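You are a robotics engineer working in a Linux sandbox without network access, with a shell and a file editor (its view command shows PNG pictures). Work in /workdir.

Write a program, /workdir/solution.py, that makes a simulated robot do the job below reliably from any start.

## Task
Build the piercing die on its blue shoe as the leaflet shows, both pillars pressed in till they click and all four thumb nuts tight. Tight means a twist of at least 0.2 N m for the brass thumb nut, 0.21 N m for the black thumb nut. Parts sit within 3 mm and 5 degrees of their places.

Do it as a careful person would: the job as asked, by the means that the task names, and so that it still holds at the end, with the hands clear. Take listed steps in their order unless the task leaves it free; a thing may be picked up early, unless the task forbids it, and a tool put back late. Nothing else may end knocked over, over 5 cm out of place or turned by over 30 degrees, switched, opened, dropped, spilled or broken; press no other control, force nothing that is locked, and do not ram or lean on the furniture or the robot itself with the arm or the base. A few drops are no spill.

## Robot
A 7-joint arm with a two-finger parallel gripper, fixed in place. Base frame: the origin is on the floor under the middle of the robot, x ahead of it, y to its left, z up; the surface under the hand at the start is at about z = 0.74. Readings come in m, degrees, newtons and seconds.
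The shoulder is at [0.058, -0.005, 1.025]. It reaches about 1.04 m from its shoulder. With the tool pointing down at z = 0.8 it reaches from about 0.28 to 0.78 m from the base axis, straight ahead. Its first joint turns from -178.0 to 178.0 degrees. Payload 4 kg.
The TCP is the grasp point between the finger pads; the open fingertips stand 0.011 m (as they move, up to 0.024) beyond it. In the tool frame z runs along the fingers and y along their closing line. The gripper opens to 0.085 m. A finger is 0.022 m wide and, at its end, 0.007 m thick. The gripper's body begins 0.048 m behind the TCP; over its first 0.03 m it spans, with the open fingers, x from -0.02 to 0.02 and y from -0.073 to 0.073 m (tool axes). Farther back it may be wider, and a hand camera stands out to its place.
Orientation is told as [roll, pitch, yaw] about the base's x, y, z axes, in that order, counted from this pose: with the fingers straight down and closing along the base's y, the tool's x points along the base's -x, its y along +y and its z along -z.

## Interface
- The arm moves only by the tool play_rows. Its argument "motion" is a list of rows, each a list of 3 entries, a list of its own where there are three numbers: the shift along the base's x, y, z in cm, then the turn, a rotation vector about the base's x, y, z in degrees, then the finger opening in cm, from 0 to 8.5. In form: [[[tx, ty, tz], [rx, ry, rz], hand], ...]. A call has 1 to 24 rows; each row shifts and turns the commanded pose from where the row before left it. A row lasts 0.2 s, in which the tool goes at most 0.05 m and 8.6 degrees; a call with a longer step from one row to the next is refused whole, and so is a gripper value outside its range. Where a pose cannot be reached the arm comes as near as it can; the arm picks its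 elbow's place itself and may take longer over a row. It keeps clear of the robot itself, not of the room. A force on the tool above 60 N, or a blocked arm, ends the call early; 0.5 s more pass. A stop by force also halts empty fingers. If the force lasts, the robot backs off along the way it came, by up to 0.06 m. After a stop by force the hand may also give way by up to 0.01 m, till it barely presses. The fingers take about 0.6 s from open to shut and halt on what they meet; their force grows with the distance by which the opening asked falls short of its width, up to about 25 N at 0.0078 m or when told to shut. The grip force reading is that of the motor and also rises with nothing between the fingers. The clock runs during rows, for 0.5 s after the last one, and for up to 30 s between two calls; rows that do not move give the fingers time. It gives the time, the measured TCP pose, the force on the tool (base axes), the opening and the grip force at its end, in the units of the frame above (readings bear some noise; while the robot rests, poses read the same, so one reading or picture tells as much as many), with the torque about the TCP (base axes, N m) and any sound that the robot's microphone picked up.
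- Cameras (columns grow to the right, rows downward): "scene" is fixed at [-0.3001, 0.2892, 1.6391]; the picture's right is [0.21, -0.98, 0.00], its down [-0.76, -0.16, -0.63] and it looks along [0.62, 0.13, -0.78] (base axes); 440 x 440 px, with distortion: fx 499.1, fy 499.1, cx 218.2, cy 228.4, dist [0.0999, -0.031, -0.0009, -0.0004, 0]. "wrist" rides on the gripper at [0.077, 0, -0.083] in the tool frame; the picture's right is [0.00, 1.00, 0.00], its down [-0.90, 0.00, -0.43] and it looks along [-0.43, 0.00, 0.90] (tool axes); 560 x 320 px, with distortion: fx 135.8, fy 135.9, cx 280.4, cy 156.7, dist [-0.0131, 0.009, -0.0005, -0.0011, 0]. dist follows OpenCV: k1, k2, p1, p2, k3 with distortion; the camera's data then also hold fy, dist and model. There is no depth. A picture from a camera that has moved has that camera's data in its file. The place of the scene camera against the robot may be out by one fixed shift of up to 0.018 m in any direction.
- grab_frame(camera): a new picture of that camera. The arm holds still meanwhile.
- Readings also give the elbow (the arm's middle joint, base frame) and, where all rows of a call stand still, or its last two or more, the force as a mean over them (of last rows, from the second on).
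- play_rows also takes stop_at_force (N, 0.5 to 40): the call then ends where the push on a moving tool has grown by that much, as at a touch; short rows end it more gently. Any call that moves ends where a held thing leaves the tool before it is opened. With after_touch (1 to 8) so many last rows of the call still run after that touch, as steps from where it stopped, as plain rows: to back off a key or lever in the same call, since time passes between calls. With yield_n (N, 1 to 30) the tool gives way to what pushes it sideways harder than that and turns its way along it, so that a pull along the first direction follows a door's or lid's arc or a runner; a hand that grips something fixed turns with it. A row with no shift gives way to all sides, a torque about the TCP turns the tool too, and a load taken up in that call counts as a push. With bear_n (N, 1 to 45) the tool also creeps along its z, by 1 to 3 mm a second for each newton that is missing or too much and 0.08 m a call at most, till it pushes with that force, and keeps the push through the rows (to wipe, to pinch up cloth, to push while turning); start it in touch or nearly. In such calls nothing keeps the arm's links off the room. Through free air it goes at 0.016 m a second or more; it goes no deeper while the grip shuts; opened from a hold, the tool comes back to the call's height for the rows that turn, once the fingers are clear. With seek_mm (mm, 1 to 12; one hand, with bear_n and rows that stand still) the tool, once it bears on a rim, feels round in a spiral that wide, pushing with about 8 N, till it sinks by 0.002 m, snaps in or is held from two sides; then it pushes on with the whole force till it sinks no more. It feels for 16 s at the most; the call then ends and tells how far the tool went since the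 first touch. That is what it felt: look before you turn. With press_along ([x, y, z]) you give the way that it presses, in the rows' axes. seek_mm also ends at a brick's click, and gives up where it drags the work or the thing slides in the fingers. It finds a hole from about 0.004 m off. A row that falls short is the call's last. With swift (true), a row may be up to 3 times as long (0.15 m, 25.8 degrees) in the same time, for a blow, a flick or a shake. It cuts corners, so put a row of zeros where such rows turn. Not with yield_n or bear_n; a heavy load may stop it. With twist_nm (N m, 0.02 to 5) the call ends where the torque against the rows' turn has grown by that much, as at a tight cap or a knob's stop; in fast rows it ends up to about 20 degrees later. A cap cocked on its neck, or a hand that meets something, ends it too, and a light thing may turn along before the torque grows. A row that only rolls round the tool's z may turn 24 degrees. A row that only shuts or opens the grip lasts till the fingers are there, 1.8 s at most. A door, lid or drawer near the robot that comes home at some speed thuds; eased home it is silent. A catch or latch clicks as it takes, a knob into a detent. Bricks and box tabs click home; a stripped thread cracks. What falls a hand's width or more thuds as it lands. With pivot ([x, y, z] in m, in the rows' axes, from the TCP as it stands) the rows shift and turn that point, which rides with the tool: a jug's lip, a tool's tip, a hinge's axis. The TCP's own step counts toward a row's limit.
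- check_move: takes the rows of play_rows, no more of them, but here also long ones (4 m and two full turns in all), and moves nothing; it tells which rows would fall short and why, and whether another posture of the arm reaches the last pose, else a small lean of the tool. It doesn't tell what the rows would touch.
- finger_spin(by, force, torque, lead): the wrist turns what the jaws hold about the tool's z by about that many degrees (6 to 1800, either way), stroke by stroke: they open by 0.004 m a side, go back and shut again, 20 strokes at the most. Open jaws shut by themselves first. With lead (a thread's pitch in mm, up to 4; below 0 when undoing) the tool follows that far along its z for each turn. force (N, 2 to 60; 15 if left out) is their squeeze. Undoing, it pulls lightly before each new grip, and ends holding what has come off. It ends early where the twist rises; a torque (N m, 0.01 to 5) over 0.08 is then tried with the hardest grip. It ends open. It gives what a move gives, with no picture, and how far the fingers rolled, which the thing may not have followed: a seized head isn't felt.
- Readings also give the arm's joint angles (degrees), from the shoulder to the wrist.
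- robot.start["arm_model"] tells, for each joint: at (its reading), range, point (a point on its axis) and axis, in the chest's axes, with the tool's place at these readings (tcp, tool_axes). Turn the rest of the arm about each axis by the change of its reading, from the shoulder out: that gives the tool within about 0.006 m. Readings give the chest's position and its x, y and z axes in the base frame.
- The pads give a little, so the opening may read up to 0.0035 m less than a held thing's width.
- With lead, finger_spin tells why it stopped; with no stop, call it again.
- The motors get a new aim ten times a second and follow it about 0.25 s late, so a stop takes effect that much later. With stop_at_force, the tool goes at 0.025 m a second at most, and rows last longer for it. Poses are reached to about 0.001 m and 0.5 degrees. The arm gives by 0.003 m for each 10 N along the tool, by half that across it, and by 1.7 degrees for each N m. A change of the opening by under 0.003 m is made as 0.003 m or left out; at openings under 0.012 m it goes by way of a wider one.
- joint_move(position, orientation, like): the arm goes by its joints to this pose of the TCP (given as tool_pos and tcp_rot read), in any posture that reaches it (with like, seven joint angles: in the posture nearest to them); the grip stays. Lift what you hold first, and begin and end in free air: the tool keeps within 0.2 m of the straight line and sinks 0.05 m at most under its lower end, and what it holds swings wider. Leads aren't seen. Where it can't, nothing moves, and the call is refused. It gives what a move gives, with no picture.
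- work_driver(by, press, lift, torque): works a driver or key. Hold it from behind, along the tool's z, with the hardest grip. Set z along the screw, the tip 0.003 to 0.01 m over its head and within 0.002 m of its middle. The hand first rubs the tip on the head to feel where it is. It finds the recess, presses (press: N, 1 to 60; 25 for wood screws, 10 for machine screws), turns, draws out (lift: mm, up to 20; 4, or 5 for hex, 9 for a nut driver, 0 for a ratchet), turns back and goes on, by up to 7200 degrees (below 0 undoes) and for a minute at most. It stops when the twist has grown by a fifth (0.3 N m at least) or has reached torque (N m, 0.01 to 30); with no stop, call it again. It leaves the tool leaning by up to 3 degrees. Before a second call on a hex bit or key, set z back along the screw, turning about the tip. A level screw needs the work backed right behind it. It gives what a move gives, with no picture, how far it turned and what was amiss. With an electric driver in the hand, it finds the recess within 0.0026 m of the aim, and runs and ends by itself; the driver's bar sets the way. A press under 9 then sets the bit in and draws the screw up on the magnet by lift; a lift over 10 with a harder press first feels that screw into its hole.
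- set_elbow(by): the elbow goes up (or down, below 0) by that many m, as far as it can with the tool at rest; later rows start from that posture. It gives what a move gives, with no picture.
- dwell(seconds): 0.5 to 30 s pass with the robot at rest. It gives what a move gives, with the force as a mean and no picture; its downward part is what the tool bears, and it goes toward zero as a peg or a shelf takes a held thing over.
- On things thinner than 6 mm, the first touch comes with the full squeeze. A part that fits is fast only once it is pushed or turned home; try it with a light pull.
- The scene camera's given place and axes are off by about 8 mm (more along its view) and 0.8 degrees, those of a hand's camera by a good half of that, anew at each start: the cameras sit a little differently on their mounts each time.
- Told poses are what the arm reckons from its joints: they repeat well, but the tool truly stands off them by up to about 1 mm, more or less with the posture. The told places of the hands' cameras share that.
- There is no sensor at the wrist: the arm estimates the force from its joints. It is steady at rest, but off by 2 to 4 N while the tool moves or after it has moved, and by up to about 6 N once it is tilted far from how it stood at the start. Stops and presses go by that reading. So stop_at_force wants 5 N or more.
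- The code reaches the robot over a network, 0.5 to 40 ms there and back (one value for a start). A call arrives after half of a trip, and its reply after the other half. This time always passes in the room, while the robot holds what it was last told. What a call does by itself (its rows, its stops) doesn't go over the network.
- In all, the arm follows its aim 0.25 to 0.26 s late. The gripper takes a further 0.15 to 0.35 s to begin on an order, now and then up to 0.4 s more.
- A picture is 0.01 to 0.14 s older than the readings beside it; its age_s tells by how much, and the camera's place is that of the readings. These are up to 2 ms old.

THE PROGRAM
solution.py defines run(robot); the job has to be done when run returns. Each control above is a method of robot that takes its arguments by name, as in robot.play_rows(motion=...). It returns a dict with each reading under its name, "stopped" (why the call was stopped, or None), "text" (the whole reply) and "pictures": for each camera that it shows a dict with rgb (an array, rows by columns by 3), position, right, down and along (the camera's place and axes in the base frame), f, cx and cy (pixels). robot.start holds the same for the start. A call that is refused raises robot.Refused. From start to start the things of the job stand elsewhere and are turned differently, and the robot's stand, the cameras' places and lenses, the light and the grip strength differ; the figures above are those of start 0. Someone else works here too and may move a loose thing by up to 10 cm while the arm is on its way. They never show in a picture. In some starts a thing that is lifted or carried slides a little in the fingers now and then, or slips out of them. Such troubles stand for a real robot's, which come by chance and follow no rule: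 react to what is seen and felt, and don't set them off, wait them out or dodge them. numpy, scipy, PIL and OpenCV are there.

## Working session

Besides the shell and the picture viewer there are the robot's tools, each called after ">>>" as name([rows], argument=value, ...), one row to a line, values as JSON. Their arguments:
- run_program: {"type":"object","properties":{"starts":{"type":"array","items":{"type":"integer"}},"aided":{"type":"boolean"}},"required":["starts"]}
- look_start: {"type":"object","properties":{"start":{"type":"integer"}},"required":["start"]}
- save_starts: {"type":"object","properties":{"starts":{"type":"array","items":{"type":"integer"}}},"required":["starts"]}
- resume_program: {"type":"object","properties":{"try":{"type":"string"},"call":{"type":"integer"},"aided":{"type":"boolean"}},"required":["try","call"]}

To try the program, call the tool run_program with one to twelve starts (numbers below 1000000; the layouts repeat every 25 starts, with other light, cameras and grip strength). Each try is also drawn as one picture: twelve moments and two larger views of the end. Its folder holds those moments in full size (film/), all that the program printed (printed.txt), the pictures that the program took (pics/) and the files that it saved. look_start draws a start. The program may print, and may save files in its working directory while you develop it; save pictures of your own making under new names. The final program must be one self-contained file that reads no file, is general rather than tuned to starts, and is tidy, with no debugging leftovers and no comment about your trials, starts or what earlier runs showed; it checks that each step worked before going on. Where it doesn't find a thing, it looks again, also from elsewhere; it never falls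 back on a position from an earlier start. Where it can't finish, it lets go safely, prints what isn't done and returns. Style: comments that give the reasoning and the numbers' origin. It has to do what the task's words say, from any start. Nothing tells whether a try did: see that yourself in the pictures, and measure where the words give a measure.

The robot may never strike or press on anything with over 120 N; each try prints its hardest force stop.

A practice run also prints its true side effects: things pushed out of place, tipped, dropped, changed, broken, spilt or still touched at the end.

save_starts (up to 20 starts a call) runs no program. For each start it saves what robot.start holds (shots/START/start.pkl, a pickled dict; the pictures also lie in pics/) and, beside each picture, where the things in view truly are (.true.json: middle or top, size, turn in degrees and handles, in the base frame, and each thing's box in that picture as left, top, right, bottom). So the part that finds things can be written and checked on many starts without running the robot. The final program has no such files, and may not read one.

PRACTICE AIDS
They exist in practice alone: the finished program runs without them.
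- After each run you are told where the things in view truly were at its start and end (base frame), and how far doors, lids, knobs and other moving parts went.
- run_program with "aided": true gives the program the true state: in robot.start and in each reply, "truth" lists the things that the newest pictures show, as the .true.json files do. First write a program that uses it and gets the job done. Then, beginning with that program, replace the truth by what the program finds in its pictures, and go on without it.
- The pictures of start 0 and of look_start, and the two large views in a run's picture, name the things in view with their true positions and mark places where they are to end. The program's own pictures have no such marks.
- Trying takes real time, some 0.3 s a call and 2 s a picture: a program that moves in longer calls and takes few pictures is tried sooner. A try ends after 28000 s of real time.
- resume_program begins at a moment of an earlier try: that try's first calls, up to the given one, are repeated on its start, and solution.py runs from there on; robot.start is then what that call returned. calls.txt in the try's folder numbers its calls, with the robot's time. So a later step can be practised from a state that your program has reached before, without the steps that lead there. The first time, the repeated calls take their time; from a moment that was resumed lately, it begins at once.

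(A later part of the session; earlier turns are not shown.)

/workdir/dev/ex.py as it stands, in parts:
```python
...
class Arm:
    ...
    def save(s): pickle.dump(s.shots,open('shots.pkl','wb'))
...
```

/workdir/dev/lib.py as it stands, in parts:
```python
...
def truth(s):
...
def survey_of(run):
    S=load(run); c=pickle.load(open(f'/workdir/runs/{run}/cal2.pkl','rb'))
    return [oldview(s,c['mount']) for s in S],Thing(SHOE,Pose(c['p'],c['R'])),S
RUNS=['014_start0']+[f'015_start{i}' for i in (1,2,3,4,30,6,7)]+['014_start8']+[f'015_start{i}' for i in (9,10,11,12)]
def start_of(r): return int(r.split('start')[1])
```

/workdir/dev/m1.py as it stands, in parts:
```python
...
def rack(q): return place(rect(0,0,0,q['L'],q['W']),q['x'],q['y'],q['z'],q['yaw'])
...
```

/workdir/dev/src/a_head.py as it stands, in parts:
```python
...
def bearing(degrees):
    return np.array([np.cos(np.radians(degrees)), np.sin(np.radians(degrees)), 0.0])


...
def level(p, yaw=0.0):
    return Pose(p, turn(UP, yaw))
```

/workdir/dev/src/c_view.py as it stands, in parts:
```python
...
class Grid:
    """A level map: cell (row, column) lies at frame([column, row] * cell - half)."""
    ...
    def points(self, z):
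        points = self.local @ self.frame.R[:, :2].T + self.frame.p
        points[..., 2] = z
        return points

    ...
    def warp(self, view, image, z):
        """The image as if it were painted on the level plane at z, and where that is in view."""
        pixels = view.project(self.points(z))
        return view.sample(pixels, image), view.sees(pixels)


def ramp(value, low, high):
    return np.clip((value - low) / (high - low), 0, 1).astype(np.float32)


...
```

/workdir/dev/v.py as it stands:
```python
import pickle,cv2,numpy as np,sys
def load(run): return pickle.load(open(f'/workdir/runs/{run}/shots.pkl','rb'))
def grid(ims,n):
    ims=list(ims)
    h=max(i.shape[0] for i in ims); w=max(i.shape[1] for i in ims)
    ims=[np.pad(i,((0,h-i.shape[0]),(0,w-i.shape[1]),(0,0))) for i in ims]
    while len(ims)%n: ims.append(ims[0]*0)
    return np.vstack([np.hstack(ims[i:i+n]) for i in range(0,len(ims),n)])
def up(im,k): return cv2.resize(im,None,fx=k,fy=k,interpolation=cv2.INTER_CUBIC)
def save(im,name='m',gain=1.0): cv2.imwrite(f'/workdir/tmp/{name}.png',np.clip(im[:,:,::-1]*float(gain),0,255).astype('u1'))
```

View /workdir/tmp/m.png

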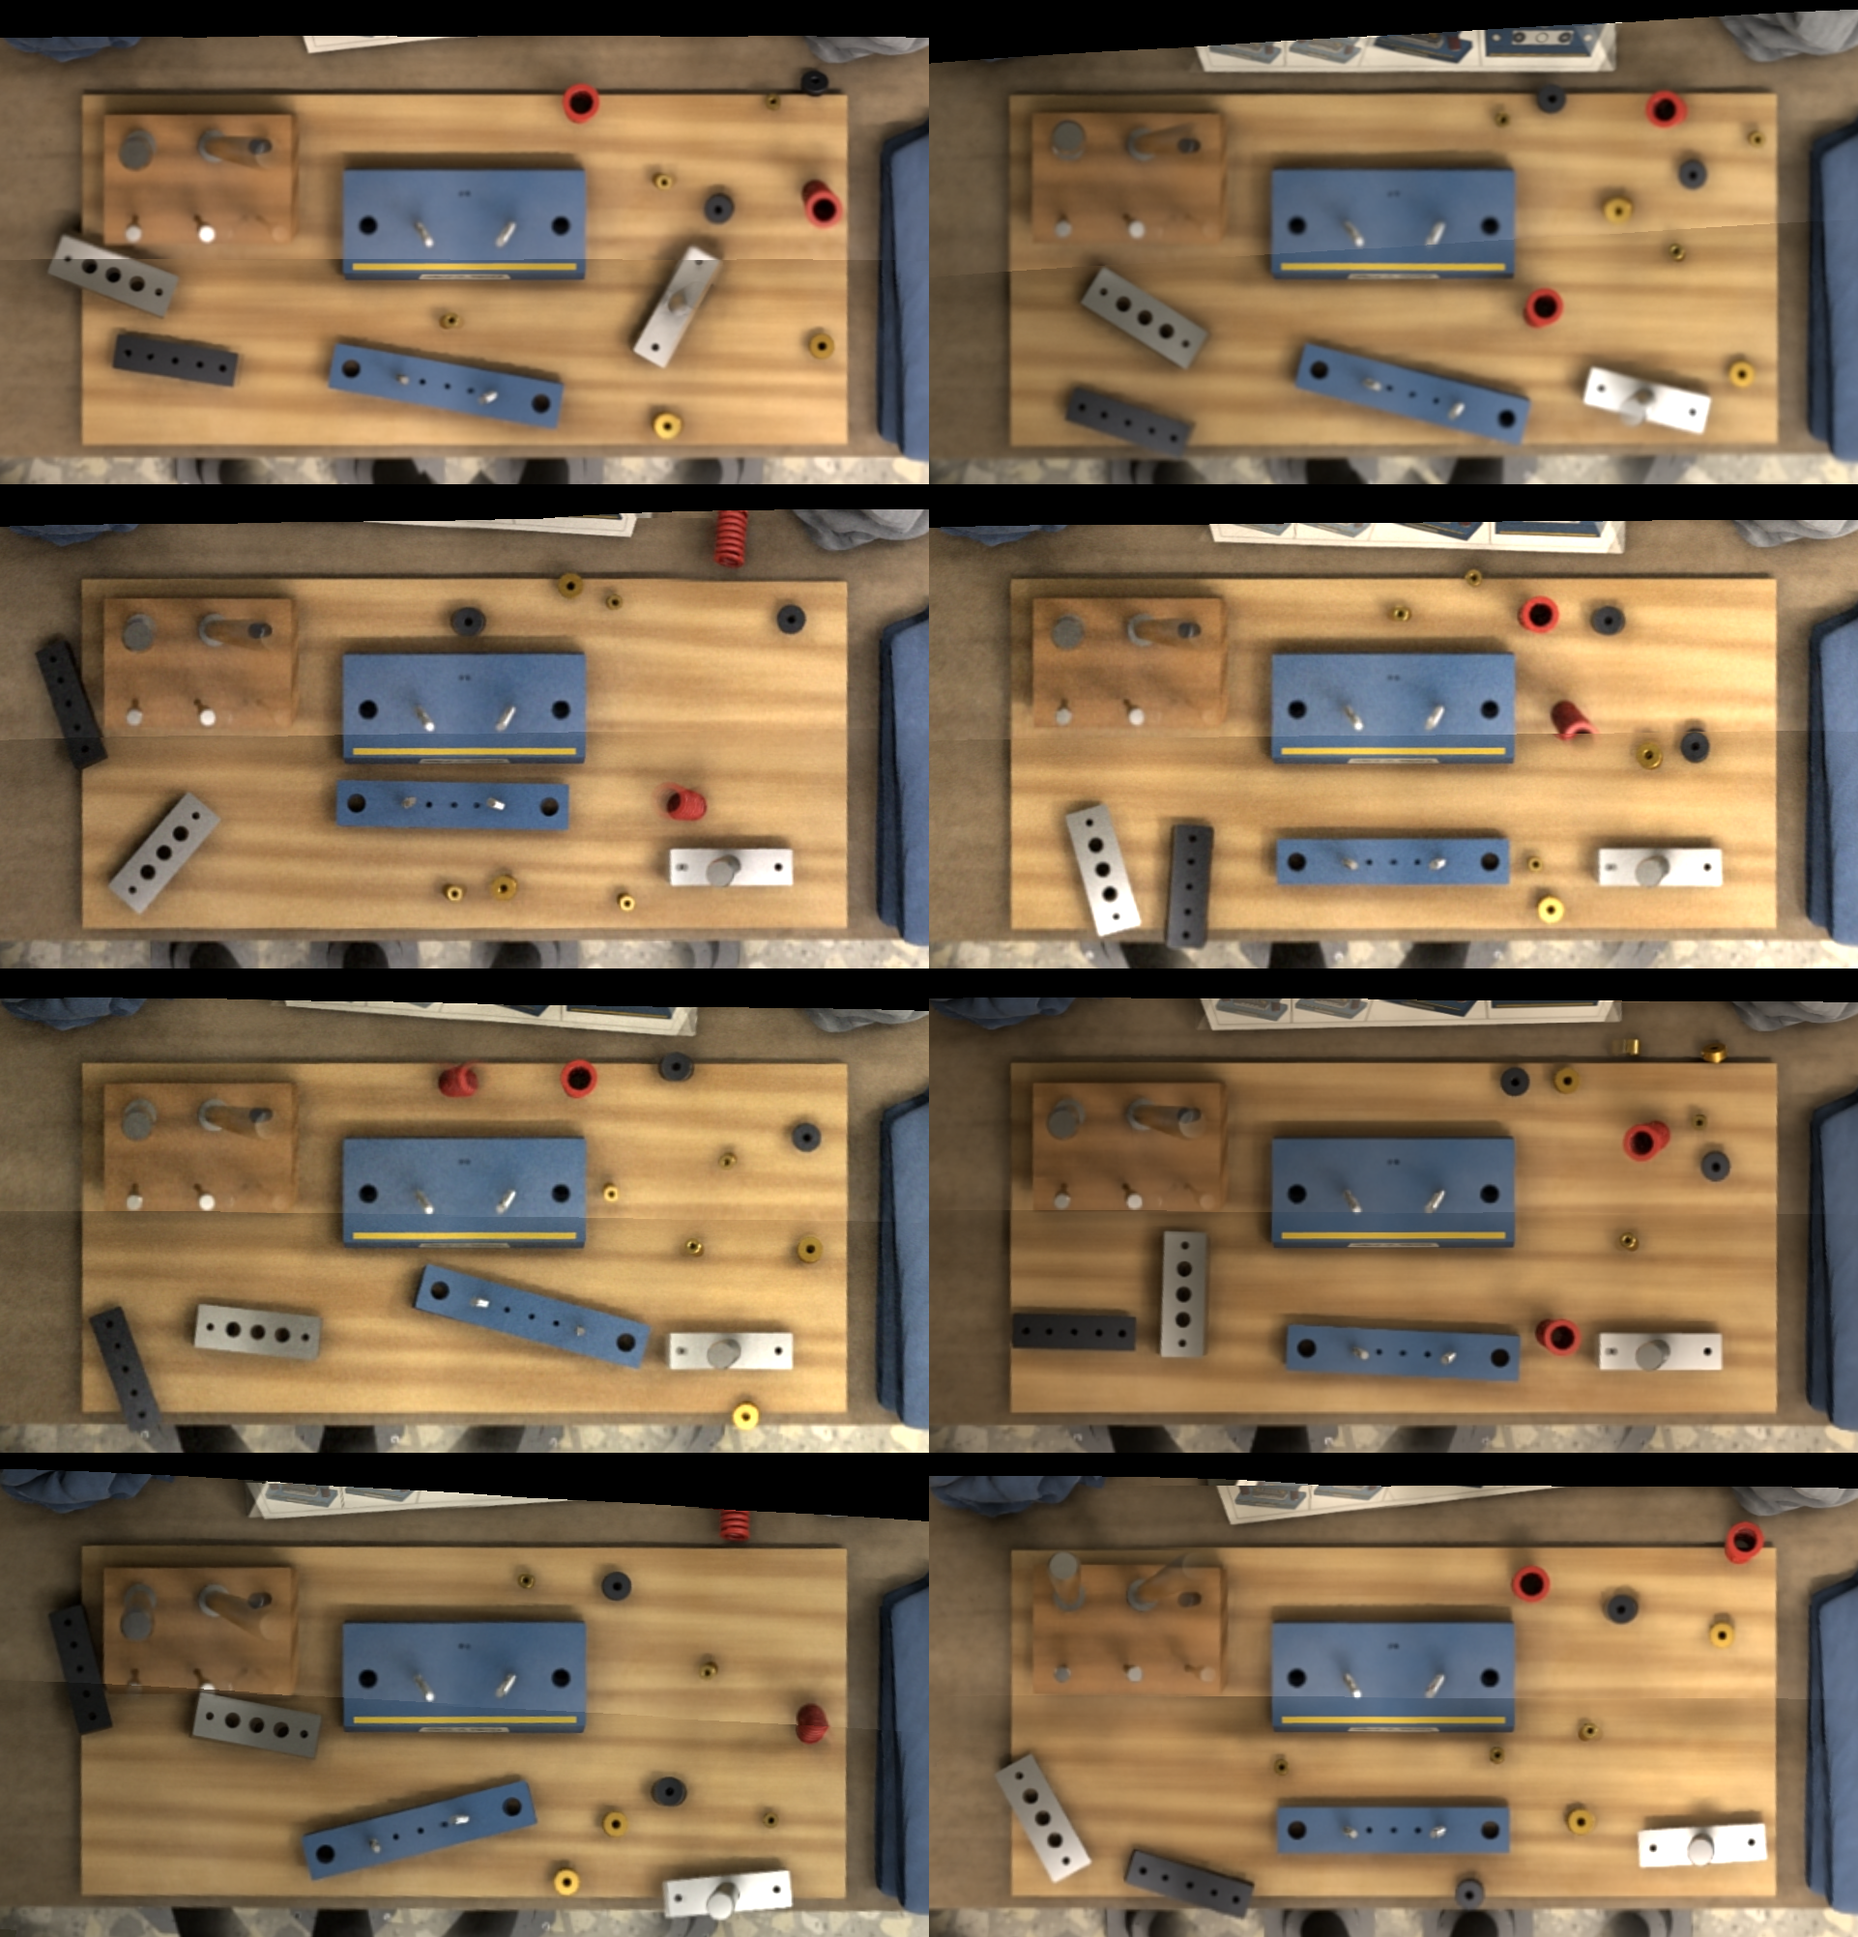

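```bash
cd /workdir/dev && cat > t7.py <<'EOF'
from lib import *
def chroma(rgb):
    l=np.log(rgb+8); return np.stack([l[...,0]-l[...,1],l[...,1]-l[...,2],l.mean(-1)],-1)
ims=[]
for r in RUNS:
    V,shoe,S=survey_of(r); g=Grid(shoe.pose@level((0,-0.02,0)),(0.48,0.25),0.001)
    acc=0;W=0
    for v in V[5:]:
        im,seen=g.warp(v,v.rgb,0.766); d=np.linalg.norm(g.points(0.766)-v.camera.p,axis=-1); w=seen*(0.25/d)**60
        acc=acc+im*w[...,None]; W=W+w
    im=(acc/(W[...,None]+1e-30)).astype('f4'); c=chroma(im)
    x,y=g.local[...,0],g.local[...,1]-0.02
    wood=np.median(c[(abs(x)<0.39)&(y>-0.22)&(y<0.13)],0); table=np.median(c[(x<-0.41)&(abs(y)<0.1)],0)-wood; blue=np.median(c[(abs(x)<0.1)&(abs(y)<0.04)],0)-wood; rack=np.median(c[(abs(x+.27)<0.08)&(abs(y-.04)<0.02)],0)-wood
    out=[]
    for n in ('die block','stripper plate','shank plate','brass thumb nut','die button','die spring'):
        t=[t for t in truth(start_of(r)) if t['name']==n]
        if not t: continue
        q=g.frame.inv()(t[0]['centre']); rr=min(t[0]['size'][:2])/2
        off=0.03*(g.frame.R.T@bearing(t[0]['yaw'])) if n=='shank plate' else np.zeros(3)
        dd=np.hypot(g.local[...,0]-q[0]-off[0],g.local[...,1]-q[1]-off[1]); out.append((np.median(c[(dd<rr*.85)&(dd>rr*.55)],0)-wood).round(2))
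    print(r[4:],wood.round(2),'T',table.round(2),'B',blue.round(2),'R',rack.round(2),*out)
    d=c-wood
    ims.append(np.dstack([ramp(d[...,0],0.15,0.35),ramp(d[...,1]-0.5*d[...,0],0.08,0.25),ramp(-(d[...,0]+d[...,1]),0.35,0.55)])[::-1]*255)
save(grid(ims[:8],2))
EOF
python3 t7.py
```

```text
start0 [0.24 0.37 4.73] T [-0.05 -0.11 -0.27] B [-0.38 -0.56 -0.08] R [ 0.07  0.01 -0.16] [-0.17 -0.26 -0.26] [-0.21 -0.39 -0.7 ] [-0.17 -0.27  0.03] [ 0.04  0.4  -0.13] [-0.03  0.15  0.08] [ 0.76 -0.19 -0.97]
start1 [0.22 0.38 4.63] T [-0.05 -0.11 -0.31] B [-0.4  -0.57 -0.11] R [ 0.08  0.03 -0.23] [-0.18 -0.29 -0.08] [-0.21 -0.41 -0.52] [-0.19 -0.32  0.58] [0.01 0.35 0.25] [ 0.01  0.22 -0.33] [ 0.75 -0.19 -0.49]
start2 [0.23 0.36 4.72] T [-0.06 -0.12 -0.39] B [-0.4  -0.57 -0.13] R [ 0.07  0.02 -0.21] [-0.18 -0.31  0.05] [-0.21 -0.33 -1.15] [-0.19 -0.33  0.64] [ 0.06  0.47 -0.44] [-0.04  0.11  0.23] [ 0.72 -0.22 -0.31]
start3 [0.23 0.39 4.84] T [-0.05 -0.11 -0.28] B [-0.39 -0.57 -0.11] R [ 0.08  0.04 -0.25] [-0.18 -0.32  0.33] [-0.21 -0.38 -0.77] [-0.18 -0.34  0.63] [-0.09  0.2   0.44] [-0.    0.28 -0.36] [ 0.57 -0.15 -0.86]
start4 [0.22 0.41 4.68] T [-0.06 -0.11 -0.34] B [-0.41 -0.58 -0.1 ] R [ 0.07  0.03 -0.21] [-0.19 -0.29  0.03] [-0.23 -0.39 -0.77] [-0.19 -0.33  0.66] [-0.08  0.28  0.57] [-0.05  0.1   0.42] [ 0.68 -0.2  -0.65]
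start30 [0.26 0.41 4.51] T [-0.06 -0.11 -0.32] B [-0.41 -0.58 -0.15] R [ 0.06  0.03 -0.23] [-0.19 -0.29 -0.01] [-0.22 -0.39 -0.82] [-0.19 -0.33  0.64] [ 0.03  0.43 -0.16] [ 0.02  0.37 -0.45] [ 0.74 -0.22 -0.53]
start6 [0.2  0.38 4.57] T [-0.06 -0.11 -0.43] B [-0.4  -0.57 -0.13] R [ 0.06  0.01 -0.29] [-0.18 -0.27 -0.29] [-0.22 -0.36 -1.08] [-0.19 -0.35  0.86] [0.   0.32 0.42] [-0.    0.18 -0.11] [ 0.63 -0.18 -0.64]
start7 [0.23 0.39 4.69] T [-0.05 -0.12 -0.21] B [-0.39 -0.57 -0.1 ] R [ 0.08  0.05 -0.26] [-0.18 -0.31  0.12] [-0.21 -0.4  -0.66] [-0.2  -0.35  0.83] [0.01 0.38 0.07] [ 0.01  0.25 -0.45] [ 0.77 -0.18 -0.35]
start8 [0.26 0.43 4.56] T [-0.06 -0.11 -0.46] B [-0.41 -0.58 -0.17] R [ 0.07  0.04 -0.35] [-0.19 -0.33  0.33] [-0.22 -0.34 -1.21] [-0.18 -0.3   0.18] [ 0.05  0.56 -0.64] [-0.02  0.11 -0.45] [ 0.75 -0.21 -0.46]
start9 [0.25 0.4  4.54] T [-0.07 -0.11 -0.38] B [-0.41 -0.57 -0.15] R [ 0.06  0.04 -0.34] [-0.19 -0.27 -0.12] [-0.22 -0.4  -0.54] [-0.18 -0.3   0.25] [ 0.02  0.46 -0.3 ] [-0.03  0.25 -0.2 ] [ 0.67 -0.22 -0.83]
start10 [0.25 0.44 4.5 ] T [-0.06 -0.11 -0.35] B [-0.42 -0.59 -0.18] R [ 0.06  0.04 -0.31] [-0.19 -0.29 -0.07] [-0.22 -0.39 -0.88] [-0.2  -0.35  0.82] [ 0.04  0.39 -0.04] [ 0.01  0.26 -0.19] [ 0.75 -0.19 -0.65]
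start11 [0.16 0.32 4.84] T [-0.06 -0.1  -0.33] B [-0.39 -0.56 -0.13] R [ 0.07  0.02 -0.24] [-0.17 -0.27 -0.19] [-0.21 -0.4  -0.22] [-0.18 -0.27  0.18] [ 0.02  0.34 -0.78] [ 0.    0.22 -0.28] [ 0.72 -0.19 -0.73]
start12 [0.2  0.34 4.66] T [-0.05 -0.11 -0.29] B [-0.4  -0.58 -0.14] R [ 0.08  0.04 -0.28] [-0.18 -0.29  0.09] [-0.2  -0.39 -0.55] [-0.18 -0.32  0.84] [0.01 0.31 0.23] [-0.02  0.18  0.08] [ 0.67 -0.19 -0.76]
```

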